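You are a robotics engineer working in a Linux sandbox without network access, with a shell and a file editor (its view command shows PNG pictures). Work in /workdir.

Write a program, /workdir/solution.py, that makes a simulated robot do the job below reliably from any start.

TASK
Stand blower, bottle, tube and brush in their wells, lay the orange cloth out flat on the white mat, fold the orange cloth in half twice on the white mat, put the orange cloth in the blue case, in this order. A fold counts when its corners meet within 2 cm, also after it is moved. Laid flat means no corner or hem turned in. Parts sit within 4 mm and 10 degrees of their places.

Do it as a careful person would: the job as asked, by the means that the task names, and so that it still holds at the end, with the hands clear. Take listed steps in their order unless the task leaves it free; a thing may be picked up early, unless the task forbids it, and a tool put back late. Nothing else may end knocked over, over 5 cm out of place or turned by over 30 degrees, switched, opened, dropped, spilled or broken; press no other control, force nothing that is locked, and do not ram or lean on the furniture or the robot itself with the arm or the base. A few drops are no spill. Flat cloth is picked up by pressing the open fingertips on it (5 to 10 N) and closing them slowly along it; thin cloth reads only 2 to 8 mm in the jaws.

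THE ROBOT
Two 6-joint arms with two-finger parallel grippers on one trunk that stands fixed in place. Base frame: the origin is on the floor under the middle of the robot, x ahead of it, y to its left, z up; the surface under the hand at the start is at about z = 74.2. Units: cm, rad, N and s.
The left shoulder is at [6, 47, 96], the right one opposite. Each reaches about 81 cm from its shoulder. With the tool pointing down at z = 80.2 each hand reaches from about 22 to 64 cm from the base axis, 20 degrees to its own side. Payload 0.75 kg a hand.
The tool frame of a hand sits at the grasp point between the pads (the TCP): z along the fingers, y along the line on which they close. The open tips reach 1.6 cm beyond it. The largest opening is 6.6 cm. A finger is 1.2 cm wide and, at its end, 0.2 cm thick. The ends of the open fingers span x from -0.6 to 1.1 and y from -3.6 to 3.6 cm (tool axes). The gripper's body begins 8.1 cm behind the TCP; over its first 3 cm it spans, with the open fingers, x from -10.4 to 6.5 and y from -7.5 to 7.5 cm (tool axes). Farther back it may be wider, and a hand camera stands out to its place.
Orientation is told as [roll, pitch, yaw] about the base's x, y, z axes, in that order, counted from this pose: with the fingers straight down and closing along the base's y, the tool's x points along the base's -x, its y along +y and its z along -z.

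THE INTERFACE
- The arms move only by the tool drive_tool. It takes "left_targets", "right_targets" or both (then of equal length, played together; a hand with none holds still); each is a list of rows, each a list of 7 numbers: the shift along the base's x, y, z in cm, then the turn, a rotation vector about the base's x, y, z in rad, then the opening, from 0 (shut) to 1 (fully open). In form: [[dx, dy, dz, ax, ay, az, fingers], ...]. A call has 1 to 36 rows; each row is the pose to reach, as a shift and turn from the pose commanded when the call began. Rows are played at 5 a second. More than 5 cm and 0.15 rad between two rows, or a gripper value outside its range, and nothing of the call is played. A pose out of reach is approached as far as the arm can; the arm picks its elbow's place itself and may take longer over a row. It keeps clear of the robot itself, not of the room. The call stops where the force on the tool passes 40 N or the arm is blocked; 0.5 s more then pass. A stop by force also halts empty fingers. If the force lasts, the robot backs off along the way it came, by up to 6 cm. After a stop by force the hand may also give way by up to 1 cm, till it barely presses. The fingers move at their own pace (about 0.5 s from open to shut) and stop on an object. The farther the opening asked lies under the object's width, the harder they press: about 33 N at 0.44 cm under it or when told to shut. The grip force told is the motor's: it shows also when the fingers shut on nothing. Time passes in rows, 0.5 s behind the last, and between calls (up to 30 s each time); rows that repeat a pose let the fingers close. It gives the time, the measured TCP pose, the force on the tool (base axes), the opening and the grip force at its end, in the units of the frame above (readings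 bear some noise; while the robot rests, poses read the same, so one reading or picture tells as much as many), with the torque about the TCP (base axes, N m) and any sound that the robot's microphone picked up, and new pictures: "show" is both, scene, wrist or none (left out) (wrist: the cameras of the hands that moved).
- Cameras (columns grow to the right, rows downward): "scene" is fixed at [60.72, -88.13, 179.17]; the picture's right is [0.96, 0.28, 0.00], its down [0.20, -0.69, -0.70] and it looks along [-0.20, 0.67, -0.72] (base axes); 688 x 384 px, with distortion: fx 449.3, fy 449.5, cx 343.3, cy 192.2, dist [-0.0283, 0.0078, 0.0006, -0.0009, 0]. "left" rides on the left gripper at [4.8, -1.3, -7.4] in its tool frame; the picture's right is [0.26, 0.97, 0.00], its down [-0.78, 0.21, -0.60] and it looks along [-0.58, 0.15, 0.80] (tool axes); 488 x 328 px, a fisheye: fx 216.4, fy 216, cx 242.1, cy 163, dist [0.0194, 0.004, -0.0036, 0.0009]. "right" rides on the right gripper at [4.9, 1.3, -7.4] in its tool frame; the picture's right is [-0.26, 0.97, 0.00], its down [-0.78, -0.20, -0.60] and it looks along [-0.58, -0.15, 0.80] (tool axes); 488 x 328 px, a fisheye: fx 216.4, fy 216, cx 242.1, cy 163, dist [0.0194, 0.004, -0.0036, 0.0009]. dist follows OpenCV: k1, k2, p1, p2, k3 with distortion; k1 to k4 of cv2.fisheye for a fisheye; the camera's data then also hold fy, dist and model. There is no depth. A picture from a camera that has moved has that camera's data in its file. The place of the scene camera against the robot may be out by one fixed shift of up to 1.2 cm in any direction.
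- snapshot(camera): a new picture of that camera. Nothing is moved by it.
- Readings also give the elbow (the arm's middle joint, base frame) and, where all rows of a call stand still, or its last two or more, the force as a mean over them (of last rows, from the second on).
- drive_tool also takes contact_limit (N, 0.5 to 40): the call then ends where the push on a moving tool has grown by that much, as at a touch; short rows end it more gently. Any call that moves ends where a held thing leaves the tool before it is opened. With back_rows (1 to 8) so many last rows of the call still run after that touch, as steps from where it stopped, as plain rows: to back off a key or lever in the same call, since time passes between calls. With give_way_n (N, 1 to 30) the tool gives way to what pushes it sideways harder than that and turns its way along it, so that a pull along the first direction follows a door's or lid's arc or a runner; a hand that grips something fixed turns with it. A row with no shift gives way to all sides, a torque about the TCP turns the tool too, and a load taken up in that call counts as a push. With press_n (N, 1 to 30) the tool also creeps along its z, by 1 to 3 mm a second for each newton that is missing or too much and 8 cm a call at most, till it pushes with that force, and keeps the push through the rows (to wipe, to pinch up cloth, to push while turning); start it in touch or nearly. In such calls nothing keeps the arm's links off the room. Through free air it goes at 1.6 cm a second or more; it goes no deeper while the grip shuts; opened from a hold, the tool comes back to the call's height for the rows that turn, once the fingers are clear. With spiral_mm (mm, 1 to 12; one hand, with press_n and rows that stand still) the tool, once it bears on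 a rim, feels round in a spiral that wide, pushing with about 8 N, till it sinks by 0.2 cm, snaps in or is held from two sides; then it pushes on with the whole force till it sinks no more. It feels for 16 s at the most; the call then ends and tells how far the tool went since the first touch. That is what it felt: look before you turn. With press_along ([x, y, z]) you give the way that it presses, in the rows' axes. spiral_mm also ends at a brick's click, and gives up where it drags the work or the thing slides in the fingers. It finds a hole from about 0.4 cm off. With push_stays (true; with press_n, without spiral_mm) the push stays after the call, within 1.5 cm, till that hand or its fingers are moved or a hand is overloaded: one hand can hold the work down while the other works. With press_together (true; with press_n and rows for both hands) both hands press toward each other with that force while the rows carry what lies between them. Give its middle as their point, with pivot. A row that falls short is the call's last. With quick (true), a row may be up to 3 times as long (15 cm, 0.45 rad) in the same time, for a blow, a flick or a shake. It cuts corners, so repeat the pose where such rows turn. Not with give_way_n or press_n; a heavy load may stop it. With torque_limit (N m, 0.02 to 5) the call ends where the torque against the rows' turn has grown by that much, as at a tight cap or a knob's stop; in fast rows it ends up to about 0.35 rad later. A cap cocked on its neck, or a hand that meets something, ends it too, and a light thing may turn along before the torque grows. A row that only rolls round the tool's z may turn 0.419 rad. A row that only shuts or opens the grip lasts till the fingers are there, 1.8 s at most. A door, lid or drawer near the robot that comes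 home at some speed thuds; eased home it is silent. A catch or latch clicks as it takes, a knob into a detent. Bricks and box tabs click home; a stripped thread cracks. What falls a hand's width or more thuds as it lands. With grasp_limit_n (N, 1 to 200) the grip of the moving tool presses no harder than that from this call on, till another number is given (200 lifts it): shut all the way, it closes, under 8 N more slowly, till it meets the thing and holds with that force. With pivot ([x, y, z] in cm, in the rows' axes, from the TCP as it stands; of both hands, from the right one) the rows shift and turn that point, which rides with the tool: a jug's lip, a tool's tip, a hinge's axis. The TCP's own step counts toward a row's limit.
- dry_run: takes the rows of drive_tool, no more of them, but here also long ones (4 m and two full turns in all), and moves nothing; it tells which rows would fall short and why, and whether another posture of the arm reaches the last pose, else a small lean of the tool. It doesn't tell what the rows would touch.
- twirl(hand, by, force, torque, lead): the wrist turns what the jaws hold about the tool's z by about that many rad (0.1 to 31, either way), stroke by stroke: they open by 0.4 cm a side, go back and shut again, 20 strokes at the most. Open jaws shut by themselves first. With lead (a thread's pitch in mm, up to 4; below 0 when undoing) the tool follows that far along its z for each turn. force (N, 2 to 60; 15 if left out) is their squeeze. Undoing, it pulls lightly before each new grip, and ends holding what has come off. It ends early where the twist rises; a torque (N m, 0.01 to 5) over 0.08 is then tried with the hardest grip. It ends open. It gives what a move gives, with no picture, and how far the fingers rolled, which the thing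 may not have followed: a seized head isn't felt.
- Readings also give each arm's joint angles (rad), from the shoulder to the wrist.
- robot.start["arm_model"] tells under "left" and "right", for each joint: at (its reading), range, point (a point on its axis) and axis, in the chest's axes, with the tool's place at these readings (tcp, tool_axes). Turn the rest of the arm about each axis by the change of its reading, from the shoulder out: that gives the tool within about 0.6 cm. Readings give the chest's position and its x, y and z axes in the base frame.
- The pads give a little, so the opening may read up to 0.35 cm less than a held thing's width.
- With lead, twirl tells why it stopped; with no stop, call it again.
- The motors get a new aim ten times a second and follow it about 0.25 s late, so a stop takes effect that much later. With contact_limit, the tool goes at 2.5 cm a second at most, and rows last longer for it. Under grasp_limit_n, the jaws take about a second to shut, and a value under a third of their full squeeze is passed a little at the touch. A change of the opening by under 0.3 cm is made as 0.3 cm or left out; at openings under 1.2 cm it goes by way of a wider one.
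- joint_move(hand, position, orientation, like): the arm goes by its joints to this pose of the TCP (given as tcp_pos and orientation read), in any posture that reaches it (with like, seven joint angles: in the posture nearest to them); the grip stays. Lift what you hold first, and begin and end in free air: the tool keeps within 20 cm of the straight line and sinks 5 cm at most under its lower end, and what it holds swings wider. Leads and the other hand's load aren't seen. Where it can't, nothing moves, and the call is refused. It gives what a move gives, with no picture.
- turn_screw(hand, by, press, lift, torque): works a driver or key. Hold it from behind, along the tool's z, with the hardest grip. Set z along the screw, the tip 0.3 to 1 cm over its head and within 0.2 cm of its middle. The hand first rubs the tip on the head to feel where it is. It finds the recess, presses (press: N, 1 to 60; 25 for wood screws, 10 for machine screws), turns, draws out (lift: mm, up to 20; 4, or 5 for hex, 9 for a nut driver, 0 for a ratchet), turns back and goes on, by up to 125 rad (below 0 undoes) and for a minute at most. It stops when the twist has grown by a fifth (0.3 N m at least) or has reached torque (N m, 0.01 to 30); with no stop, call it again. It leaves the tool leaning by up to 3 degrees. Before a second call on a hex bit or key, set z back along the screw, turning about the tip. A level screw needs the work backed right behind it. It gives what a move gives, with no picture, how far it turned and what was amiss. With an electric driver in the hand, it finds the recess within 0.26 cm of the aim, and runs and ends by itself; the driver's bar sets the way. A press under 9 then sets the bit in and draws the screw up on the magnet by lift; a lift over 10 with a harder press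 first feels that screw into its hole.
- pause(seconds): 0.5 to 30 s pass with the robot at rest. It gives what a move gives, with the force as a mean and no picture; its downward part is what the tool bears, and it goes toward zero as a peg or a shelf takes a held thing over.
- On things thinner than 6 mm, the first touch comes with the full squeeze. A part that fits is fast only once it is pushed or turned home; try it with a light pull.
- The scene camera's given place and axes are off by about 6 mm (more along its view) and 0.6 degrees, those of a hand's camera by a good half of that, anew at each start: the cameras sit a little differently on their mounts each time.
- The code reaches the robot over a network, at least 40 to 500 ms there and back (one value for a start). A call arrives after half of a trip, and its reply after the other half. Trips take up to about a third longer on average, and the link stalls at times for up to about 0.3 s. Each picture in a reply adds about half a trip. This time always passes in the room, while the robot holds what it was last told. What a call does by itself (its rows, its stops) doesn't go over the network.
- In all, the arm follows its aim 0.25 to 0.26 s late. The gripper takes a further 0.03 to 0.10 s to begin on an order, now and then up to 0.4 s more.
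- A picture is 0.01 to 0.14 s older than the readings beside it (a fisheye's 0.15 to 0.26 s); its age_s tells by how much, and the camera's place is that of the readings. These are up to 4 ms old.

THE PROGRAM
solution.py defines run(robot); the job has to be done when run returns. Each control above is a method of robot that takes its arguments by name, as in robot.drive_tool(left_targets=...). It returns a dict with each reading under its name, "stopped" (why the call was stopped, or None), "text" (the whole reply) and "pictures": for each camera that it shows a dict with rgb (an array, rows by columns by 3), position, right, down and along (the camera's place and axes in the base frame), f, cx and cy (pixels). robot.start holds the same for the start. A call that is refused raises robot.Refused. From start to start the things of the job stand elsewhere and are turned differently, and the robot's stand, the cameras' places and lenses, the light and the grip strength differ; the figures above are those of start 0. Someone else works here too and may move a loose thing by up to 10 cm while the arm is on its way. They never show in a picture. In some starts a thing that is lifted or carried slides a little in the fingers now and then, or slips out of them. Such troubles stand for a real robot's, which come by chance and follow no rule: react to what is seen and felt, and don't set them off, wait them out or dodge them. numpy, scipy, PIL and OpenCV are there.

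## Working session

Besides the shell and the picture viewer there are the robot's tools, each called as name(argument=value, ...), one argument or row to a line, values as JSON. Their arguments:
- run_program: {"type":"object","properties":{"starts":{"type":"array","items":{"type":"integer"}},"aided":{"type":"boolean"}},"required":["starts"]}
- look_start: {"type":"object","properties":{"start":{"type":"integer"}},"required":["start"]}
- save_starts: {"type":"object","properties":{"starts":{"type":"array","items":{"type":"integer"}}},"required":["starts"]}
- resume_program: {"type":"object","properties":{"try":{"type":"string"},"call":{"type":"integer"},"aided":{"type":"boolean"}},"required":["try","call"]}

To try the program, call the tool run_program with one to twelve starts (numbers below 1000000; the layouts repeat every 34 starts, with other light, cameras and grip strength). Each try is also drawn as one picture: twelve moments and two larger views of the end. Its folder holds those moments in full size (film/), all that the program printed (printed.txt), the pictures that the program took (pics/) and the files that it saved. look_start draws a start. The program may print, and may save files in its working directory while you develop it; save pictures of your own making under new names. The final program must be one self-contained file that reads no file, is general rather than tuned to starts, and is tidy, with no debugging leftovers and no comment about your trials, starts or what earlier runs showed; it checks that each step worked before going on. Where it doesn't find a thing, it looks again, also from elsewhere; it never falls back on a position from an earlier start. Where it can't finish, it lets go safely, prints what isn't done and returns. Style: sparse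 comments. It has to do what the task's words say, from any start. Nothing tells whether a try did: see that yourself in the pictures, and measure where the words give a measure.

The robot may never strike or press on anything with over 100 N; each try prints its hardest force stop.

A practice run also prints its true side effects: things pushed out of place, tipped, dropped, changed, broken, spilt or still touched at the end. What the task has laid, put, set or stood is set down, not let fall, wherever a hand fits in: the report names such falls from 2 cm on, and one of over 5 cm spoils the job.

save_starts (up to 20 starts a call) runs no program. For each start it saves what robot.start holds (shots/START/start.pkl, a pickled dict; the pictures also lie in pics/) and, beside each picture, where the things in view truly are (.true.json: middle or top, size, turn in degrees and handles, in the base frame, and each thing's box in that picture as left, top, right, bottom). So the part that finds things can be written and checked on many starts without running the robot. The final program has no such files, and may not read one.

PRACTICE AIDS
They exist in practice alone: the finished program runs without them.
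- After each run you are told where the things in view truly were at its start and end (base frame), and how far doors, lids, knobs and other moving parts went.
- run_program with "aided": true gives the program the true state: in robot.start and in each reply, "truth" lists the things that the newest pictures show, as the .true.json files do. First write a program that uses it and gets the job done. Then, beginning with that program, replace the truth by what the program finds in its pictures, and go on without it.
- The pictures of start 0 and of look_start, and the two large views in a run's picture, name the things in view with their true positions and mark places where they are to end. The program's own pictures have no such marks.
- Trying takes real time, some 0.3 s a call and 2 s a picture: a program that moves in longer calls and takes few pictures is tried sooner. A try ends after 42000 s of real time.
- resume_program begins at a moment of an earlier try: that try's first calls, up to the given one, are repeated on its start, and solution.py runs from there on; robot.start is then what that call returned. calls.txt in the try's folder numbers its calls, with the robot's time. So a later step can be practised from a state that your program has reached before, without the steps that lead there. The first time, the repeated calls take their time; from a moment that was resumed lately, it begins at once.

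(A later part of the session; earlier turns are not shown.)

View /workdir/v/a.png

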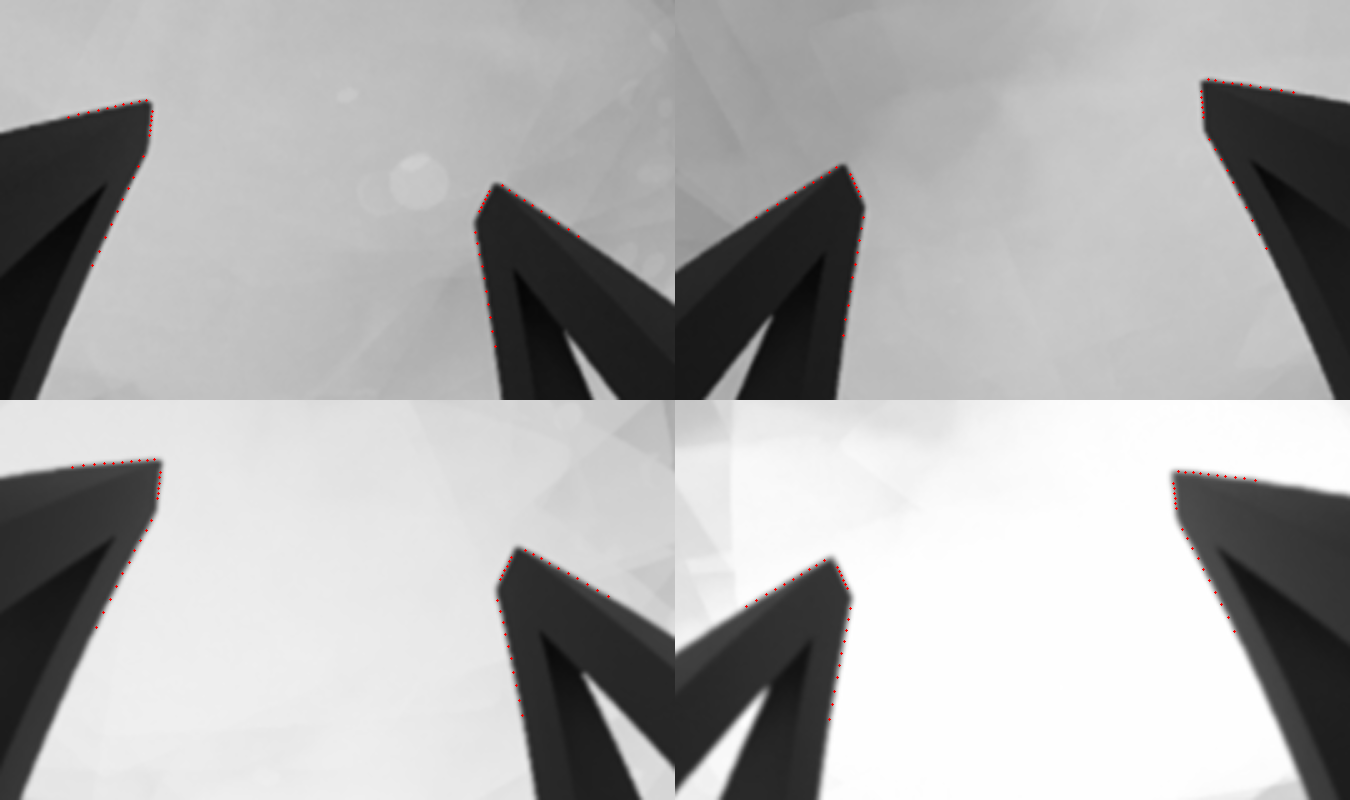

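```bash
cd /workdir; python3 - <<'EOF'
s=open('t.py').read()
s=s.replace("w,x0,x1,a,b,cc,th=m","w,x0,x1,a,b,cc,th,sl,dz,z0=m")
s=s.replace("([x0,w,1.6],[x1,w,1.6],np.linspace(.25,.75,6),1),([x0,w,1.6],[x0-a,w,.6],np.linspace(.3,3,10),-1),([x1,w+th,1.6],[x1+b,w+th+cc,.6],np.linspace(.3,2.5,10),1)","([x0,w,z0+dz],[x1,w,z0],np.linspace(.25,.75,6),1),([x0,w,z0+dz],[x0-a,w+sl,z0+dz-1],np.linspace(.3,3,10),-1),([x1,w+th,z0],[x1+b,w+th+cc,z0-1],np.linspace(.3,2.5,10),1)")
s=s.replace("m=np.array([3.3,-.6,.6,.2,.2,.3,.2])","m=np.array([3.3,-.4,.7,.16,.26,.24,.0,0,0,1.6])").replace("[:7]","[:10]").replace("[7:]","[10:]")
s=s.replace("[(z[0]-3.3)/.05,(z[1]+z[2])/.01,(z[6]-.2)/.05]","[(z[0]-3.3)/.1,(z[6]-.1)/.2,z[8]/.2,(z[9]-1.6)/.1]").replace("[.15,.15,.15,.004,.004,.004]","[.1,.1,.1,.002,.002,.002]")
open('t.py','w').write(s)
EOF
python3 t.py
```

```text
[1. 1. 1. 1. 1. 1. 1. 1. 1. 1. 1. 1. 1. 1. 1. 1. 1. 1. 1. 1. 1. 1. 1. 1. 1. 1. 1. 1. 1. 1. 1. 1. 1. 1. 1. 1. 1. 1. 1. 1. 1. 1. 1. 1. 1. 1. 1. 1. 1. 1. 1. 1.]
14 [ 3.327 -0.219  0.76   0.323  0.223  0.369  0.168  0.079 -0.008  1.591] 0.10670297324518975
10 [ 3.328 -0.219  0.743  0.351  0.208  0.416  0.256  0.094  0.001  1.588] 0.09651226992198209
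6 [ 3.328 -0.222  0.745  0.35   0.207  0.417  0.246  0.094 -0.002  1.59 ] 0.06757950237381515
3 [ 3.327 -0.223  0.743  0.352  0.208  0.415  0.254  0.095 -0.007  1.59 ] 0.06775139005335752
2 [ 3.328 -0.22   0.742  0.354  0.207  0.419  0.256  0.095 -0.001  1.59 ] 0.05977172219535548
[[ 0.179  0.219  0.084  0.23   0.29   0.14  -0.466 -0.197 -0.262 -0.48  -0.19  -0.27 ]
 [-0.15  -0.495  0.214 -0.13  -0.42   0.22  -0.007 -0.031 -0.216 -0.12  -0.01   0.07 ]
 [-0.74   0.214  0.091 -0.79   0.22   0.07  -0.275  0.183  0.12  -0.18   0.19   0.01 ]
 [-0.189 -0.076 -0.21  -0.22  -0.09  -0.17  -0.123 -0.05   0.24  -0.06  -0.04   0.02 ]
 [ 0.046 -0.089 -0.744  0.07   0.01  -0.73  -0.182  0.004  0.182 -0.15   0.01   0.12 ]
 [ 0.214  0.203 -0.071  0.2    0.32  -0.37   0.202  0.229  0.092  0.28   0.17  -0.02 ]]
```

```bash
cd /workdir; cat > src/a_core.py <<'EOF'
"""Packs a cleaning kit: four items into their wells, then a cloth, spread and folded twice, into the case."""
import copy

import cv2
import numpy as np
from scipy import ndimage, optimize
from scipy.spatial.transform import Rotation

TABLE_Z, MAT_Z = 74.0, 74.2
MAT_HALF = 19.5
UP = np.array([0.0, 0.0, 1.0])
TOOL_DOWN = np.diag([-1.0, 1.0, -1.0])
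JOINTS = [0, 1, 3, 4, 5, 6]
FULL_OPEN = 6.6
TIP = np.array([0.26, 0.0, 1.6])


class Trouble(Exception):
    """A step that cannot be done."""


class OutOfReach(Trouble):
    pass


# ---------------------------------------------------------------- geometry

def rot(vector):
    return cv2.Rodrigues(np.asarray(vector, float))[0]


def rotvec(matrix):
    return Rotation.from_matrix(matrix).as_rotvec()


def orthonormal(matrix):
    u, _, v = np.linalg.svd(np.asarray(matrix, float))
    return u @ v


def norm(v):
    return np.linalg.norm(v, axis=-1)


def unit(v):
    v = np.asarray(v, float)
    return v / (norm(v)[..., None] + 1e-12)


def at_height(xy, z):
    xy = np.asarray(xy, float)
    return np.concatenate([xy[..., :2], np.broadcast_to(z, xy.shape[:-1])[..., None]], -1)


def heading(angle):
    return np.array([np.cos(angle), np.sin(angle), 0.0])


def bearing(v):
    return np.arctan2(v[1], v[0])


def wrap(angle, period=2 * np.pi):
    return (angle + period / 2) % period - period / 2


def attitude(yaw, tilt=0.0, roll=0.0):
    """Fingers down, swung by tilt towards the bearing yaw, then rolled about their own axis."""
    return rot(UP * yaw) @ rot([0, -tilt, 0]) @ rot(UP * roll) @ TOOL_DOWN


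def sample(image, uv):
    uv = np.asarray(uv, np.float32)
    flat = uv.reshape(-1, 1, 2) if uv.ndim != 3 else uv
    out = cv2.remap(image, flat, None, cv2.INTER_LINEAR, borderValue=(np.nan,) * 4)
    return out.reshape(uv.shape[:-1] + image.shape[2:])


def peak(profile, score=None):
    """Sub-sample place and height of each row's maximum."""
    score = np.nan_to_num(profile if score is None else score)
    rows = np.arange(len(profile))
    j = np.clip(score.argmax(1), 1, profile.shape[1] - 2)
    a, b, c = (np.nan_to_num(profile[rows, j + k]) for k in (-1, 0, 1))
    shift = np.clip(0.5 * (a - c) / np.minimum(a - 2 * b + c, -1e-6), -1, 1)
    return j + shift, np.where((b >= a) & (b >= c), score[rows, j], 0)


# ---------------------------------------------------------------- cameras

class View:
    """A picture with the pose of its camera."""

    def __init__(self, picture):
        self.rgb = picture["rgb"]
        self.p = np.array(picture["position"], float)
        self.R = orthonormal(np.array([picture["right"], picture["down"], picture["along"]]).T)
        self.f = np.array([picture["f"], picture.get("fy", picture["f"])])
        self.c = np.array([picture["cx"], picture["cy"]])
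        self.dist = np.r_[picture.get("dist", []), np.zeros(5)]
        self.fisheye = picture.get("model") == "fisheye"
        self.white = np.ones(3)

    def placed(self, p, R):
        view = copy.copy(self)
        view.p, view.R = p, R
        return view

    def project(self, points):
        X = (np.asarray(points, float) - self.p) @ self.R
        k = self.dist
        if self.fisheye:
            r = np.hypot(X[..., 0], X[..., 1]) + 1e-9
            t = np.minimum(np.arctan2(r, X[..., 2]), 1.6)
            bent = t * (1 + t**2 * (k[0] + t**2 * (k[1] + t**2 * (k[2] + t**2 * k[3]))))
            return X[..., :2] * (bent / r)[..., None] * self.f + self.c
        depth = np.maximum(X[..., 2], 1.0)
        x, y = np.clip(X[..., 0] / depth, -2, 2), np.clip(X[..., 1] / depth, -2, 2)
        r2 = x * x + y * y
        s = 1 + r2 * (k[0] + r2 * (k[1] + r2 * k[4]))
        return np.stack([x * s + 2 * k[2] * x * y + k[3] * (r2 + 2 * x * x),
                         y * s + k[2] * (r2 + 2 * y * y) + 2 * k[3] * x * y], -1) * self.f + self.c

    def rays(self, uv):
        m = (np.asarray(uv, float) - self.c) / self.f
        k = self.dist
        if self.fisheye:
            t = r = norm(m) + 1e-9
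            for _ in range(5):
                t = r / (1 + t**2 * (k[0] + t**2 * (k[1] + t**2 * (k[2] + t**2 * k[3]))))
            return np.concatenate([m * (np.sin(t) / r)[..., None], np.cos(t)[..., None]], -1) @ self.R.T
        x, y = m[..., 0], m[..., 1]
        for _ in range(5):
            r2 = x * x + y * y
            s = 1 + r2 * (k[0] + r2 * (k[1] + r2 * k[4]))
            x, y = ((m[..., 0] - 2 * k[2] * x * y - k[3] * (r2 + 2 * x * x)) / s,
                    (m[..., 1] - k[2] * (r2 + 2 * y * y) - 2 * k[3] * x * y) / s)
        return unit(np.stack([x, y, np.ones_like(x)], -1)) @ self.R.T

    def on_plane(self, uv, z):
        ray = self.rays(uv)
        return self.p + ray * ((z - self.p[2]) / np.minimum(ray[..., 2], -1e-3))[..., None]

    def colours(self, blur=0.7):
        return cv2.GaussianBlur(self.rgb.astype(np.float32), (0, 0), blur) / self.white.astype(np.float32)

    def across(self, points, tangents, reach):
        """Pixel strips that cross an outline from its left to its right."""
        uv = self.project(points)
        t = unit(self.project(points + 0.02 * unit(tangents)) - uv)
        normal = np.c_[-t[:, 1], t[:, 0]]
        steps = np.arange(-reach, reach + 0.1, 0.5)
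        return uv, normal, steps, uv[:, None] + normal[:, None] * steps[None, :, None]


def greenness(rgb):
    return (rgb[..., 1] - rgb[..., 0]) / (rgb.sum(-1) + 20)


class Grid:
    """A top view of a level plane; rows run along x and columns along y."""

    def __init__(self, centre, half, step):
        half = np.broadcast_to(half, 2)
        self.step = step
        self.origin = np.asarray(centre[:2], float) - half
        self.shape = tuple(int(round(2 * h / step)) + 1 for h in half)
        self.xy = self.origin + step * np.stack(np.indices(self.shape), -1)

    def draw(self, view, image, z):
        return sample(image, view.project(at_height(self.xy, z)))

    def cell(self, xy):
        return (np.asarray(xy)[..., :2] - self.origin) / self.step


# ---------------------------------------------------------------- the mat as a landmark

class Mat:
    def __init__(self, centre, yaw):
        self.centre, self.yaw = at_height(centre, MAT_Z), yaw
        self.R = rot(UP * yaw)
        along = np.arange(-17, 17.1)
        sides = [heading(yaw + k * np.pi / 2) for k in range(4)]
        self.edge = np.vstack([self.centre + MAT_HALF * n + np.outer(along, np.cross(n, UP)) for n in sides])
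        self.tangent = np.repeat([np.cross(n, UP) for n in sides], len(along), 0)

    def point(self, x, y, z=0.0):
        return self.centre + self.R @ np.array([x, y, z], float)

    def local(self, points):
        return (at_height(points, MAT_Z) - self.centre) @ self.R[:, :2]

    @classmethod
    def find(cls, views):
        """The best match of a white square in a green surround, or None."""
        grid = Grid((48, 0), (50, 60), 0.5)
        evidence = np.zeros((2,) + grid.shape, np.float32)
        for view in views:
            top = np.nan_to_num(grid.draw(view, view.colours(), MAT_Z))
            green = (greenness(top) > 0.075) & (top[..., 1] > top[..., 2])
            white = ~green & (top.min(-1) > 0.7 * top.max(-1)) & (top.min(-1) > 0.62 * np.percentile(top.min(-1), 95))
            evidence += np.array([white, green]) * (1.0 if view.fisheye else 2.0)
        offsets = Grid((0, 0), 30, 0.5).xy
        best = (0.0, None, None)
        for yaw in np.radians(np.arange(-44, 46, 2)):
            reach = np.abs(offsets @ rot(UP * yaw)[:2, :2]).max(-1)
            inner = ((reach > MAT_HALF - 4) & (reach < MAT_HALF)).astype(np.float32)
            outer = ((reach > MAT_HALF) & (reach < MAT_HALF + 3)).astype(np.float32)
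            sums = [cv2.filter2D(evidence[0] - evidence[1], -1, k / k.sum(), borderType=cv2.BORDER_CONSTANT)
                    for k in (inner, -outer)]
            score = np.minimum(sums[0], -sums[1]) + 0.5 * (sums[0] - sums[1])
            i = np.unravel_index(score.argmax(), score.shape)
            if score[i] > best[0]:
                best = (score[i], grid.xy[i], yaw)
        return cls(best[1], best[2]) if best[0] > 0.5 else None

    def edges_in(self, view, reach):
        """Edge points of the mat, the pixels where they show, and the edge normals there."""
        uv, normal, steps, strips = view.across(self.edge, self.tangent, reach + 4)
        rgb = sample(view.colours(), strips)
        red, green = rgb[..., 0], greenness(rgb)
        fits = ((green[:, :-12] - green[:, 12:] > 0.05) & (green[:, :-12] > 0.07) & (np.abs(green[:, 12:]) < 0.07)
                & (red[:, 12:] > 1.5 * red[:, :-12]) & (red[:, :-12] > 15) & (rgb[:, :-12, 1] > rgb[:, :-12, 2]))
        rise = red[:, 8:-4] - red[:, 4:-8]
        j, height = peak(rise, np.where(fits, rise, 0))
        found = height > 8
        return self.edge[found], (uv + normal * (steps[6] + 0.5 * j)[:, None])[found], normal[found]

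    def white_in(self, view):
        inside = self.centre + 0.85 * (self.edge - self.centre)
        rgb = sample(view.rgb.astype(np.float32), view.project(inside))
        rgb = rgb[(rgb.min(-1) > 70) & (rgb.min(-1) > 0.7 * rgb.max(-1)) & (rgb.max(-1) < 250)]
        return rgb / rgb.mean(-1, keepdims=True)


def finger_outline():
    """Points and tangents on the outline of the open fingertips, in tool axes."""
    runs = (([-0.22, 3.33, 1.59], [0.74, 3.33, 1.59], np.linspace(0.25, 0.75, 6), -1),
            ([-0.22, 3.33, 1.59], [-0.574, 3.425, 0.59], np.linspace(0.3, 3, 10), 1),
            ([0.74, 3.586, 1.59], [0.947, 4.005, 0.59], np.linspace(0.3, 2.5, 10), -1))
    points, tangents = [], []
    for side in (-1, 1):
        for a, b, steps, sense in runs:
            a, b = np.multiply(a, [1, side, 1]), np.multiply(b, [1, side, 1])
            points += [a + (b - a) * t for t in steps]
            tangents += [(b - a) * sense * side] * len(steps)
    return np.array(points), np.array(tangents)


# ---------------------------------------------------------------- one arm

class Arm:
    """Kinematics, calibration and motion of one arm. Poses are true TCP poses unless named nominal."""

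    # joint zeros, base shift, base tilt, link lengths, camera shift, camera turn, tool shift
    PRIOR = np.r_[0.04, 0.015, 0.015, [0.04] * 3, 1.5, 1.5, 0.6, [0.01] * 2, [0.2] * 2, [0.5] * 3, [0.006] * 3, [0.05] * 3]
    FRICTION = np.array([2.5, 17.5, 8.0, 2.0, 4.5, 3.0]) / 1000

    def __init__(self, rig, name):
        self.rig, self.name = rig, name
        self.side = 1 if name == "left" else -1
        start = rig.reading
        model = start["arm_model"][name]
        chest, axes = np.array(start["chest position"]), orthonormal(np.array(start["chest axes"]).T)
        self.q0 = np.array(model["at"])[JOINTS]
        self.limits = np.array(model["range"])[JOINTS]
        self.points = chest + np.array(model["point"])[JOINTS] @ axes.T
        self.axes = unit(np.array(model["axis"])[JOINTS]) @ axes.T
        self.p0, self.R0 = chest + axes @ model["tcp"], axes @ orthonormal(np.array(model["tool_axes"]).T)
        self.shoulder = self.points[1]
        self.errors = np.zeros(len(self.PRIOR))
        self.play = np.zeros(6)
        self.grip = 1.0
        self.white = np.ones(3)
        self.mount = None
        self.sightings = []
        self.finger_edges = None

    # -- model

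    @property
    def q(self):
        return np.array(self.rig.reading[self.name + "_joint angles"])[JOINTS]

    @property
    def opening(self):
        return self.rig.reading[self.name + "_opening"]

    @property
    def pose(self):
        return self.forward(self.q)[:2]

    @property
    def tip(self):
        p, R = self.pose
        return p + R @ TIP

    def forward(self, q, errors=None):
        """TCP, tool axes, and the points and axes of the joints."""
        e = self.errors if errors is None else errors
        R = rot([e[9], e[10], 0])
        t = self.shoulder - R @ self.shoulder + e[6:9]
        points, axes = np.empty((6, 3)), np.empty((6, 3))
        for i in range(6):
            if i in (2, 3):
                t = t + R @ unit(self.points[i] - self.points[i - 1]) * e[9 + i]
            points[i], axes[i] = R @ self.points[i] + t, R @ self.axes[i]
            R = R @ rot(self.axes[i] * (q[i] + e[i] - self.q0[i]))
            t = points[i] - R @ self.points[i]
        return R @ (self.p0 + self.R0 @ e[19:22]) + t, R @ self.R0, points, axes

    def nominal(self, q):
        return self.forward(q, np.zeros_like(self.errors))[:2]

    def inverse(self, p, R, q=None):
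        """Joint readings for a pose, well inside the joints' ranges, or None."""
        if q is None:
            yaw = bearing(p - 20 * R[:, 2] - self.shoulder)
            roll = rotvec(attitude(yaw).T @ R)[2]
            q = np.array([-self.side * yaw, 0.3, 1.3, 0, 1.2, roll * np.sign(self.axes[5] @ self.R0[:, 2])])
        low, high = self.limits[:, 0] + 0.08, self.limits[:, 1] - 0.08
        low[2] = 0.45
        for _ in range(25):
            now, turn, points, axes = self.forward(q)
            miss = np.r_[p - now, 20 * rotvec(R @ turn.T)]
            if np.abs(miss).max() < 0.005:
                return q
            J = np.vstack([np.cross(axes, now - points).T, 20 * axes.T])
            step = np.linalg.solve(J.T @ J + 0.05 * np.eye(6), J.T @ miss)
            q = np.clip(q + step * min(1, 0.5 / np.abs(step).max()), low, high)
        return None

    def camera(self, p, R, errors=None):
        e = self.errors if errors is None else errors
        return p + R @ (self.mount[0] + e[13:16]), R @ rot(e[16:19]) @ self.mount[1]

    def view(self, reading):
        view = View(reading["pictures"][self.name])
        view.q = np.array(reading[self.name + "_joint angles"])[JOINTS]
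        view.opening = reading[self.name + "_opening"]
        view.white = self.white
        p, R = self.nominal(view.q)
        if self.mount is None:
            self.mount = R.T @ (view.p - p), R.T @ view.R
        # the camera's given place is finer than the joint readings
        _, _, points, axes = self.forward(view.q, np.zeros_like(self.errors))
        J = np.vstack([np.cross(axes, view.p - points).T, 20 * axes.T])
        miss = np.r_[view.p - p - R @ self.mount[0], 20 * rotvec(view.R @ (R @ self.mount[1]).T)]
        view.q = view.q + np.linalg.solve(J.T @ J + 25 * np.eye(6), J.T @ miss)
        return self.corrected(view)

    def corrected(self, view, errors=None):
        tool = self.forward(view.q, errors)[:2]
        view = view.placed(*self.camera(*tool, errors))
        view.tool = tool
        return view

    # -- calibration

    def fit(self, scale):
        def misses(e):
            parts = [e / self.PRIOR * scale]
            for view, (points, pixels, normal) in self.sightings:
                parts.append(0.5 * ((self.corrected(view, e).project(points) - pixels) * normal).sum(1))
            if self.finger_edges:
                view, points, pixels, normal = self.finger_edges
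                seen = view.placed(*self.camera(np.zeros(3), np.eye(3), e)).project(points)
                parts.append(0.7 * ((seen - pixels) * normal).sum(1))
            return np.concatenate(parts)

        for _ in range(3):
            r = misses(self.errors)
            J = np.array([misses(self.errors + d) - r for d in np.diag(self.PRIOR * 0.01)]).T / 0.01
            weight = 1 / (1 + (r / scale) ** 2)
            weight[:len(self.PRIOR)] = 1
            self.errors = self.errors - self.PRIOR * np.linalg.solve(J.T * weight @ J, J.T * weight @ r)
        return np.median(np.abs(r[len(self.PRIOR):])) * 2

    def calibrate(self, views, mat):
        """Fits the arm's errors to the mat's edges and the outline of the fingers; gives the miss in pixels."""
        backdrop = np.percentile([view.rgb.mean(-1) for view in views], 80, axis=0).astype(np.float32)
        backdrop = cv2.GaussianBlur(backdrop, (0, 0), 0.7)
        outline, tangents = finger_outline()
        for reach in (45, 25, 12, 5, 3):
            self.sightings = [(view, mat.edges_in(self.corrected(view), reach)) for view in views]
            if reach < 30:
                in_hand = views[0].placed(*self.camera(np.zeros(3), np.eye(3)))
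                uv, normal, steps, strips = in_hand.across(outline, tangents, reach + 1)
                grey = sample(backdrop, strips)
                j, height = peak(grey[:, :-4] - grey[:, 4:])
                found = height > 8
                pixels = uv + normal * (steps[2] + 0.5 * j)[:, None]
                self.finger_edges = views[0], outline[found], pixels[found], normal[found]
            miss = self.fit(reach / 10)
        whites = np.vstack([mat.white_in(self.corrected(view)) for view in views])
        if len(whites) > 20:
            self.white = np.median(whites, 0)
        return miss if sum(len(s[1][0]) for s in self.sightings) > 150 else np.inf

    # -- motion

    def lead(self, q, play):
        """How far the joints must be told past q to get there against sag and friction."""
        _, _, points, _ = self.forward(q)
        arm = norm((0.45 * points[2] + 0.55 * points[5] - self.shoulder)[:2])
        return q + self.FRICTION * play - np.array([0, 0.0006 * arm, 0, 0, 0, 0])

    def rows(self, poses, grips):
        """Rows of drive_tool that take the true tool through these poses."""
        q, play = self.q, self.play
        p0, R0 = self.nominal(self.lead(q, play))
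        rows, trace = [], []
        for (p, R), grip in zip(poses, grips):
            ahead = self.inverse(p, R, q)
            if ahead is None:
                raise OutOfReach(f"the {self.name} hand cannot reach {np.round(p)}")
            play = np.clip(play + (ahead - q) / np.maximum(0.15 * self.FRICTION, 0.001), -1, 1)
            q = ahead
            p, R = self.nominal(self.lead(q, play))
            rows.append([*(p - p0), *rotvec(R @ R0.T), float(grip)])
            trace.append(play)
        return rows, trace


class Rig:
    """The robot: both arms, their cameras and the scene camera."""

    def __init__(self, robot):
        self.robot = robot
        self.reading = robot.start
        self.left, self.right = Arm(self, "left"), Arm(self, "right")
        self.arms = self.left, self.right
        self.scene_pose = None
        self.scene_white = np.ones(3)

    def call(self, tool, **arguments):
        try:
            reply = getattr(self.robot, tool)(**arguments)
        except self.robot.Refused as refusal:
            raise Trouble(f"{tool} was refused: {refusal}") from refusal
        self.reading = {**self.reading, **reply}
        return reply

    def look(self, arm):
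        return arm.view({**self.reading, **self.call("snapshot", camera=arm.name)})

    def scene(self, reply=None):
        view = View((reply or self.call("snapshot", camera="scene"))["pictures"]["scene"])
        view.white = self.scene_white
        return view.placed(*self.scene_pose) if self.scene_pose else view

    def follow(self, paths, grips=None, rest=1, **options):
        """Plays equally long lists of poses, one for each arm; gives the reason for a stop, if any."""
        grips = grips or {}
        paths = {arm: list(path) + [path[-1]] * rest for arm, path in paths.items()}
        count = len(next(iter(paths.values())))
        openings = {arm: np.r_[np.linspace(arm.grip, grips.get(arm, arm.grip), count - rest + 1)[1:],
                               [grips.get(arm, arm.grip)] * rest] for arm in paths}
        for arm, path in paths.items():
            if count > 36:
                arm.rows(path, openings[arm])
        for part in np.array_split(np.arange(count), -(-count // 36)):
            plans = {arm: arm.rows([path[i] for i in part], openings[arm][part]) for arm, path in paths.items()}
            reply = self.call("drive_tool", **{arm.name + "_targets": plan[0] for arm, plan in plans.items()}, **options)
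            for arm, (_, trace) in plans.items():
                arm.play, arm.grip = trace[-1], openings[arm][part[-1]]
            if reply["stopped"]:
                return reply["stopped"]
        return None

    def move(self, routes, grips=None, step=2.5, rest=1, **options):
        """Moves each arm along straight lines through its list of poses, all in step."""
        routes = {arm: [arm.pose] + list(route) for arm, route in routes.items()}
        paths = {arm: [] for arm in routes}
        for leg in range(len(next(iter(routes.values()))) - 1):
            legs = {arm: (route[leg], route[leg + 1]) for arm, route in routes.items()}
            count = max(max(norm(b[0] - a[0]) / step, norm(rotvec(b[1] @ a[1].T)) / min(0.09, 0.06 * step))
                        for a, b in legs.values())
            for arm, (a, b) in legs.items():
                turn = rotvec(b[1] @ a[1].T)
                paths[arm] += [(a[0] + s * (b[0] - a[0]), rot(s * turn) @ a[1])
                               for s in np.linspace(0, 1, int(count) + 2)[1:]]
        return self.follow(paths, grips, rest, **options)

    def go(self, arm, *poses, grip=None, **options):
        return self.move({arm: poses}, None if grip is None else {arm: grip}, **options)

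    def settle(self, goals, tolerance=0.12, tries=4):
        """Corrects what friction left of a move."""
        for _ in range(tries):
            off = {arm: [goal] for arm, goal in goals.items() if norm(goal[0] - arm.pose[0]) > tolerance}
            if not off:
                return
            before = {arm: (arm.q, arm.inverse(*goals[arm], arm.q)) for arm in off}
            self.follow(off)
            for arm, (q, wanted) in before.items():
                stuck = (np.abs(arm.q - q) < 0.0012) & (np.abs(wanted - q) > 0.003)
                arm.play = np.where(stuck, 0.7 * arm.play, arm.play)

    def fingers(self, grips, rows=2, **options):
        """Sets the openings and leaves the arms as they are."""
        targets = {arm.name + "_targets": [[0.0] * 6 + [float(g)] for g in np.r_[np.linspace(arm.grip, grip, rows + 1)[1:], grip]]
                   for arm, grip in grips.items()}
        for arm, grip in grips.items():
            arm.grip = grip
        return self.call("drive_tool", **targets, **options)
EOF
cat > src/b_survey.py <<'EOF'


# ---------------------------------------------------------------- getting to know the workplace

class Cell(Rig):
    """The robot in its workplace, with everything measured against the mat."""

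    def __init__(self, robot):
        super().__init__(robot)
        self.mat = None

    def home(self, arm):
        p = arm.shoulder + np.array([25.0, -9.0 * arm.side, 6.0])
        return p, attitude(bearing(p - arm.shoulder))

    def park(self, *arms):
        routes = {}
        for arm in arms:
            p, R = arm.pose
            routes[arm] = [(at_height(p, max(p[2], 92.0)), R), self.home(arm)]
        self.move(routes, step=3.5)

    def radial(self, arm, p, tilt=0.0, roll=0.0):
        return np.asarray(p, float), attitude(bearing(p - arm.shoulder), tilt, roll)

    def find_mat(self):
        start = self.robot.start
        views = [self.scene(start)] + [arm.view(start) for arm in self.arms]
        for lean in (0.0, 0.3, None):
            self.mat = Mat.find(views)
            if self.mat:
                return
            if lean is None:
                raise Trouble("the white mat is not to be seen")
            for arm in self.arms:
                self.go(arm, (self.home(arm)[0] + 6 * UP, attitude(-arm.side * (0.9 - 2 * lean), lean)))
                views.append(self.look(arm))
            views.append(self.scene())

    def calibration_views(self, arm, plan):
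        views = []
        for reach, turn, z, tilt, roll in plan:
            yaw = bearing(self.mat.centre - arm.shoulder) + arm.side * turn
            pose = at_height(arm.shoulder + reach * heading(yaw), z), attitude(yaw, tilt, arm.side * roll)
            try:
                self.go(arm, pose, step=3.5, rest=2)
            except OutOfReach:
                continue
            views.append(self.look(arm))
        return views

    def calibrate(self):
        self.find_mat()
        plans = ([(32, 0.0, 101, 0.05, 0.0), (40, 0.45, 101, -0.25, -1.1), (50, 0.35, 99, 0.0, -1.0), (50, 0.0, 100, -0.3, 0.0),
                  (47, -0.2, 96, 0.0, 0.9), (40, -0.15, 94, 0.4, 0.6), (46, 0.0, 108, 0.35, -0.4)],
                 [(36, 0.2, 104, 0.0, -0.4), (52, 0.1, 97, -0.2, -0.5), (44, -0.1, 99, 0.1, 0.5), (36, -0.1, 96, 0.2, 0.2)])
        self.park(*self.arms)
        for arm in self.arms:
            views = []
            for plan in plans:
                views += self.calibration_views(arm, plan)
                if views and arm.calibrate(views, self.mat) < 0.45:
                    break
            else:
                raise Trouble(f"the {arm.name} camera does not make out the mat")
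            self.park(arm)
        self.calibrate_scene()

    def calibrate_scene(self):
        given = self.scene()
        prior = np.r_[[1.5] * 3, [0.015] * 3]
        x = np.zeros(6)

        def moved(x):
            return given.placed(given.p + x[:3], rot(x[3:]) @ given.R)

        for reach in (14, 6, 3):
            points, pixels, normal = self.mat.edges_in(moved(x), reach)
            x = optimize.least_squares(
                lambda x: np.r_[((moved(x).project(points) - pixels) * normal).sum(1), 0.5 * x / prior],
                x, x_scale=prior, loss="soft_l1", f_scale=reach / 8).x
        view = moved(x)
        self.scene_pose = view.p, view.R
        whites = self.mat.white_in(view)
        if len(whites) > 20:
            self.scene_white = np.median(whites, 0)
EOF
cat > build.sh <<'EOF'
#!/bin/bash
# usage: build.sh [experiment.py]
cd /workdir
if [ -n "$1" ]; then cat src/[a-y]_*.py dev.py "$1" > solution.py; else cat src/[a-z]_*.py > solution.py; fi
cat src/[a-y]_*.py dev.py > lib.py
python3 -c "import ast;ast.parse(open('solution.py').read())"
EOF
chmod +x build.sh; mv src/kin0.py src/cam0.py .
cat > dev.py <<'EOF'


import pickle, time, os, glob
np.set_printoptions(suppress=True, linewidth=200, precision=2)
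def state_of(c):
    d={k:v for k,v in c.__dict__.items() if k not in ('robot','left','right','arms','reading')}
    a=[{k:v for k,v in arm.__dict__.items() if k not in ('rig','sightings','finger_edges')} for arm in c.arms]
    return d,a,{k:v for k,v in c.reading.items() if k!='pictures'}
class U(pickle.Unpickler):
    def find_class(self,m,n):
        return globals()[n] if n in globals() and isinstance(globals()[n],type) else super().find_class(m,n)
def plain(o):
    if isinstance(o,dict): return {k:plain(v) for k,v in o.items()}
    if isinstance(o,(list,tuple)): return type(o)(plain(v) for v in o)
    if type(o).__module__==__name__: return {'__cls':type(o).__name__,**plain(o.__dict__)}
    return o
def unplain(o):
    if isinstance(o,dict):
        d={k:unplain(v) for k,v in o.items()}
        if '__cls' in d:
            x=object.__new__(globals()[d.pop('__cls')]); x.__dict__.update(d); return x
        return d
    if isinstance(o,(list,tuple)): return type(o)(unplain(v) for v in o)
    return o
def dump(o,name): pickle.dump(plain(o),open(name+'.pkl','wb'))
def load(name): return unplain(pickle.load(open(name if name.endswith('.pkl') else name+'.pkl','rb')))
def checkpoint(c,name):
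    dump(state_of(c),name); print('CHECKPOINT',name,'t',c.reading['t'],flush=True)
def restore(cls,robot,name):
    d,a,rd=load(name)
    c=object.__new__(cls); c.__dict__.update(d); c.robot=robot
    c.reading={**rd,**(robot.start if robot else {})}
    c.arms=[]
    for x in a:
        arm=object.__new__(Arm); arm.__dict__.update(x); arm.rig=c; arm.sightings=[]; arm.finger_edges=None; c.arms.append(arm)
    c.arms=tuple(c.arms); c.left,c.right=c.arms
    return c
def truth(c,name):
    return next((t for t in c.reading.get('truth',[]) if name in t['name']),None)
def sheet(ims,name,cols=3,scale=1):
    ims=[np.nan_to_num(i).clip(0,255).astype(np.uint8) for i in ims]
    ims=[cv2.cvtColor(i,8) if i.ndim==2 else i for i in ims]
    H=max(i.shape[0] for i in ims); W=max(i.shape[1] for i in ims)
    ims=[cv2.copyMakeBorder(i,0,H-i.shape[0],0,W-i.shape[1],0) for i in ims]
    while len(ims)%cols: ims.append(ims[0]*0)
    im=np.vstack([np.hstack(ims[i:i+cols]) for i in range(0,len(ims),cols)])
    if scale!=1: im=cv2.resize(im,None,fx=scale,fy=scale,interpolation=cv2.INTER_AREA if scale<1 else cv2.INTER_CUBIC)
    cv2.imwrite(name,im[:,:,::-1])
EOF
cat > e1.py <<'EOF'
def run(robot):
    c=Cell(robot); t=time.time()
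    old=Arm.calibrate
    def cal(self,views,mat):
        m=old(self,views,mat); print(self.name,len(views),'miss',m,[len(s[1][0]) for s in self.sightings],len(self.finger_edges[1]),'\n',np.degrees(self.errors[:6]),self.errors[6:]); dump(views,'views_'+self.name); return m
    Arm.calibrate=cal
    c.calibrate()
    print('mat',c.mat.centre,c.mat.yaw,time.time()-t,c.scene_white,c.left.white,c.right.white)
    checkpoint(c,'cal')
    for arm in c.arms:
        for p in (c.mat.point(-8,8*arm.side,12),c.mat.point(-12,5*arm.side,5),c.mat.point(-5,8*arm.side,5),c.mat.point(-5,12*arm.side,12)):
            g=c.radial(arm,p,.4); c.go(arm,g); s=f'{arm.name} {(arm.pose[0]-p)}'
            for i in range(3):
                c.settle({arm:g},tries=1); s+=f' {(arm.pose[0]-p)}'
            print(s,rotvec(arm.pose[1]@g[1].T)*1000)
        p=c.mat.point(-12,10*arm.side,4); g=c.radial(arm,p,0); c.go(arm,g)
        print(c.go(arm,(p-4*UP,g[1]),contact_limit=4,step=.5),arm.tip,c.reading[arm.name+'_contact_force'])
        c.park(arm)
EOF
./build.sh e1.py; python3 -c "
from lib import *
import json
for s in range(34):
    st=pickle.load(open(f'shots/{s}/start.pkl','rb'))
    m=[t for t in json.load(open(f'shots/{s}/pics/000_scene.true.json'))['things'] if 'mat' in t['name']][0]['top']
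    t=time.time(); M=Mat.find([View(p) for p in st['pictures'].values()])
    print(s,M and ((M.centre-m)[:2],round(np.degrees(M.yaw))),end='; ')
"
```

```text
0 (array([ 1.5, -3. ]), 0); 1 (array([2., 1.]), 0); 2 (array([-0.5,  1. ]), 0); 3 (array([0., 0.]), 0); 4 (array([-2.,  2.]), 0); 5 (array([-0.5, -1.5]), 0); 6 (array([0. , 0.5]), 0); 7 (array([1., 0.]), 0); 8 (array([0., 1.]), 0); 9 (array([ 0. , -1.5]), 0); 10 (array([ 0., -1.]), 0); 11 (array([ 3.5, -1. ]), 0); 12 (array([ 0., -1.]), 0); 13 (array([-1.,  0.]), 0); 14 (array([-0.5,  0. ]), 0); 15 (array([ 1., -1.]), 0); 16 (array([0., 0.]), 0); 17 (array([2. , 0.5]), 0); 18 (array([2., 0.]), 0); 19 (array([-1.,  0.]), 0); 20 (array([-1. , -0.5]), 0); 21 (array([1.5, 0.5]), 0); 22 (array([-0.5,  0. ]), 0); 23 (array([-0.5, -2.5]), 0); 24 (array([0., 1.]), 0); 25 (array([ 0. , -0.5]), 0); 26 (array([0., 0.]), 0); 27 (array([0.5, 0. ]), 0); 28 (array([ 0. , -0.5]), 0); 29 (array([0.5, 1.5]), 0); 30 (array([-1.5,  3. ]), 0); 31 (array([ 2. , -0.5]), 0); 32 (array([-0.5, -1.5]), 0); 33 (array([ 1., -1.]), 0); 
```

```bash
cd /workdir; python3 - <<'EOF'
s=open('src/b_survey.py').read()
s=s.replace("""            self.park(arm)
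        self.calibrate_scene()""","""            if arm is self.left:
                self.mat = Mat(self.mat.centre[:2] - arm.errors[6:8], self.mat.yaw)
                arm.errors[6:8] = 0
                arm.calibrate(views, self.mat)
            self.park(arm)
        self.calibrate_scene()""")
open('src/b_survey.py','w').write(s)
s=open('src/a_core.py').read()
s=s.replace("1.5, 1.5, 0.6,","2.0, 2.0, 0.6,")
open('src/a_core.py','w').write(s)
EOF
./build.sh e1.py
```

```text
(no output)
```

run_program(
  starts=[0,11],
)

```text
start 0: the program crashed; ended at 104 s after 59 calls; force stops 0; side effects: none; picture: runs/005_start0/film.png
truly, at the start (base frame, cm): black air blower middle [65.6, 45.7, 79.4], turned 156.0 degrees; white spray bottle middle [43.7, 34.6, 79.1], turned 158.0 degrees; yellow swab tube middle [55.5, 31.4, 78.2], turned -164.0 degrees; red keyboard brush middle [66.5, 27.3, 78.6], turned -63.0 degrees; orange cloth middle [32.6, 43.6, 76.3], its own corners [[28.3, 41.3, 74.1], [35.9, 35.0, 74.1], [29.0, 40.6, 77.2], [35.3, 56.1, 74.1]], 22% lying open; white mat top [43.5, 6.0, 74.2], turned -90.0 degrees; blue case top [37.0, -27.5, 74.4], turned -90.0 degrees; blue case middle [40.2, -27.5, 75.5], turned -90.0 degrees
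truly, at the end (base frame, cm): black air blower middle [65.6, 45.7, 79.4], turned 156.0 degrees; white spray bottle middle [43.7, 34.6, 79.1], turned 158.0 degrees; yellow swab tube middle [55.5, 31.4, 78.2], turned -164.0 degrees; red keyboard brush middle [66.5, 27.3, 78.6], turned -63.0 degrees; orange cloth middle [32.6, 43.6, 76.3], its own corners [[28.3, 41.3, 74.1], [35.9, 35.0, 74.1], [29.0, 40.6, 77.2], [35.3, 56.1, 74.1]], 22% lying open; white mat top [43.5, 6.0, 74.2], turned -90.0 degrees; blue case top [37.0, -27.5, 74.4], turned -90.0 degrees; blue case middle [40.2, -27.5, 75.5], turned -90.0 degrees
0.75]
left [0.06 0.18 0.26] [ 0.05 -0.11 -0.06] [-0.08  0.07 -0.19] [0.   0.03 0.24] [-4.6  -3.85 -3.43]
left [-0.02 -0.39  0.  ] [-0.16  0.15 -0.31] [ 0.19 -0.03  0.35] [0.05 0.07 0.1 ] [-6.25 -5.4  -1.13]
left [-0.05 -0.   -0.02] [-0.05 -0.   -0.02] [-0.05 -0.   -0.02] [-0.05 -0.   -0.02] [ 5.32  0.16 -1.05]
stopped in row 8 (left hand): the force on the tool changed by as much as was asked; the commanded pose now lies on the row's line, as far along as the tool got [31.39 16.65 74.1 ] [-1.4, -0.5, 7.1]
right [ 0.27  0.18 -0.25] [-0.01 -0.13 -0.25] [-0.03  0.05 -0.05] [-0.03  0.05 -0.05] [-1.51  1.1   5.1 ]
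right [0.17 0.09 0.31] [-0.13  0.02  0.1 ] [-0.   -0.06 -0.1 ] [-0.   -0.06 -0.1 ] [-3.85  0.22  4.23]
right [ 0.05 -0.16 -0.18] [-0.02 -0.03 -0.12] [-0.03 -0.05 -0.11] [0.09 0.03 0.09] [-3.6   0.89  1.43]
right [-0.19  0.07 -0.2 ] [ 0.12 -0.09  0.06] [0.03 0.11 0.02] [0.03 0.11 0.02] [ 6.05 -5.28  0.63]
stopped in row 8 (right hand): the force on the tool changed by as much as was asked; the commanded pose now lies on the row's line, as far along as the tool got [31.43 -4.03 74.13] [1.3, 0.6, 7.6]
Traceback (most recent call last):
  File "solution.py", line 439, in call
    reply = getattr(self.robot, tool)(**arguments)
Refused: row 1 steps farther than a row can; nothing moved

The above exception was the direct cause of the following exception:

Traceback (most recent call last):
  File "solution.py", line 663, in run
    c.park(arm)
    ~~~~~~^^^^^
  File "solution.py", line 528, in park
    self.move(routes, step=3.5)
    ~~~~~~~~~^^^^^^^^^^^^^^^^^^
  File "solution.py", line 484, in move
    return self.follow(paths, grips, rest, **options)
           ~~~~~~~~~~~^^^^^^^^^^^^^^^^^^^^^^^^^^^^^^^
  File "solution.py", line 465, in follow
    reply = self.call("drive_tool", **{arm.name + "_targets": plan[0] for arm, plan in plans.items()}, **options)
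  File "solution.py", line 441, in call
    raise Trouble(f"{tool} was refused: {refusal}") from refusal
<run_path>.Trouble: drive_tool was refused: row 1 steps farther than a row can; nothing moved

start 11: the program crashed; ended at 113 s after 54 calls; force stops 0; side effects: none; picture: runs/005_start11/film.png
truly, at the start (base frame, cm): black air blower middle [50.8, 37.4, 79.4], turned 82.0 degrees; white spray bottle middle [41.2, 37.7, 79.1], turned -117.0 degrees; yellow swab tube middle [63.8, 16.2, 78.2], turned 152.0 degrees; red keyboard brush middle [37.5, 31.1, 78.6], turned -117.0 degrees; orange cloth middle [25.6, 38.3, 76.0], its own corners [[20.0, 36.7, 74.2], [24.9, 27.9, 74.1], [21.6, 40.1, 76.6], [26.2, 51.6, 74.1]], 22% lying open; white mat top [38.5, 6.0, 74.2], turned -90.0 degrees; blue case top [32.0, -27.5, 74.4], turned -90.0 degrees; blue case middle [35.2, -27.5, 75.5], turned -90.0 degrees
truly, at the end (base frame, cm): black air blower middle [50.8, 37.4, 79.4], turned 82.0 degrees; white spray bottle middle [41.2, 37.7, 79.1], turned -117.0 degrees; yellow swab tube middle [63.8, 16.2, 78.2], turned 152.0 degrees; red keyboard brush middle [37.5, 31.1, 78.6], turned -117.0 degrees; orange cloth middle [25.6, 38.3, 76.0], its own corners [[20.0, 36.7, 74.2], [24.9, 27.9, 74.1], [21.6, 40.1, 76.6], [26.2, 51.6, 74.1]], 22% lying open; white mat top [38.5, 6.0, 74.2], turned -90.0 degrees; blue case top [32.0, -27.5, 74.4], turned -90.0 degrees; blue case middle [35.2, -27.5, 75.5], turned -90.0 degrees
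.33]
left [0.06 0.05 0.09] [0.06 0.05 0.09] [0.06 0.05 0.09] [0.06 0.05 0.09] [-8.48 -3.47  5.23]
left [ 0.02 -0.1   0.05] [ 0.02 -0.1   0.05] [ 0.02 -0.1   0.05] [ 0.02 -0.1   0.05] [ 1.5  -0.43  0.88]
left [-0.13 -0.14 -0.31] [-0.05  0.09 -0.1 ] [ 0.19 -0.09  0.27] [-0.14 -0.02  0.02] [-2.47  2.36 -3.78]
stopped in row 8 (left hand): the force on the tool changed by as much as was asked; the commanded pose now lies on the row's line, as far along as the tool got [26.95 16.18 74.1 ] [-0.2, 1.5, 9.1]
right [ 0.39 -0.16 -0.1 ] [-0.14  0.08 -0.29] [-0.1  -0.1  -0.02] [0.14 0.07 0.17] [ 5.58  0.33 -4.11]
right [0.08 0.29 0.46] [-0.12 -0.13 -0.15] [0.14 0.09 0.06] [-0.18 -0.23 -0.28] [-5.83  3.34  2.5 ]
right [ 0.1  -0.07  0.19] [ 0.05  0.07 -0.06] [ 0.05  0.07 -0.06] [ 0.05  0.07 -0.06] [-0.09 -1.02  5.12]
right [-0.   -0.02 -0.43] [ 0.07 -0.06  0.06] [ 0.07 -0.06  0.06] [ 0.07 -0.06  0.06] [-1.25 -2.36 -0.79]
stopped in row 9 (right hand): the force on the tool changed by as much as was asked; the commanded pose now lies on the row's line, as far along as the tool got [26.96 -4.65 73.83] [-1.3, -0.2, 7.5]
Traceback (most recent call last):
  File "solution.py", line 439, in call
    reply = getattr(self.robot, tool)(**arguments)
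Refused: row 1 steps farther than a row can; nothing moved

The above exception was the direct cause of the following exception:

Traceback (most recent call last):
  File "solution.py", line 663, in run
    c.park(arm)
    ~~~~~~^^^^^
  File "solution.py", line 528, in park
    self.move(routes, step=3.5)
    ~~~~~~~~~^^^^^^^^^^^^^^^^^^
  File "solution.py", line 484, in move
    return self.follow(paths, grips, rest, **options)
           ~~~~~~~~~~~^^^^^^^^^^^^^^^^^^^^^^^^^^^^^^^
  File "solution.py", line 465, in follow
    reply = self.call("drive_tool", **{arm.name + "_targets": plan[0] for arm, plan in plans.items()}, **options)
  File "solution.py", line 441, in call
    raise Trouble(f"{tool} was refused: {refusal}") from refusal
<run_path>.Trouble: drive_tool was refused: row 1 steps farther than a row can; nothing moved
```

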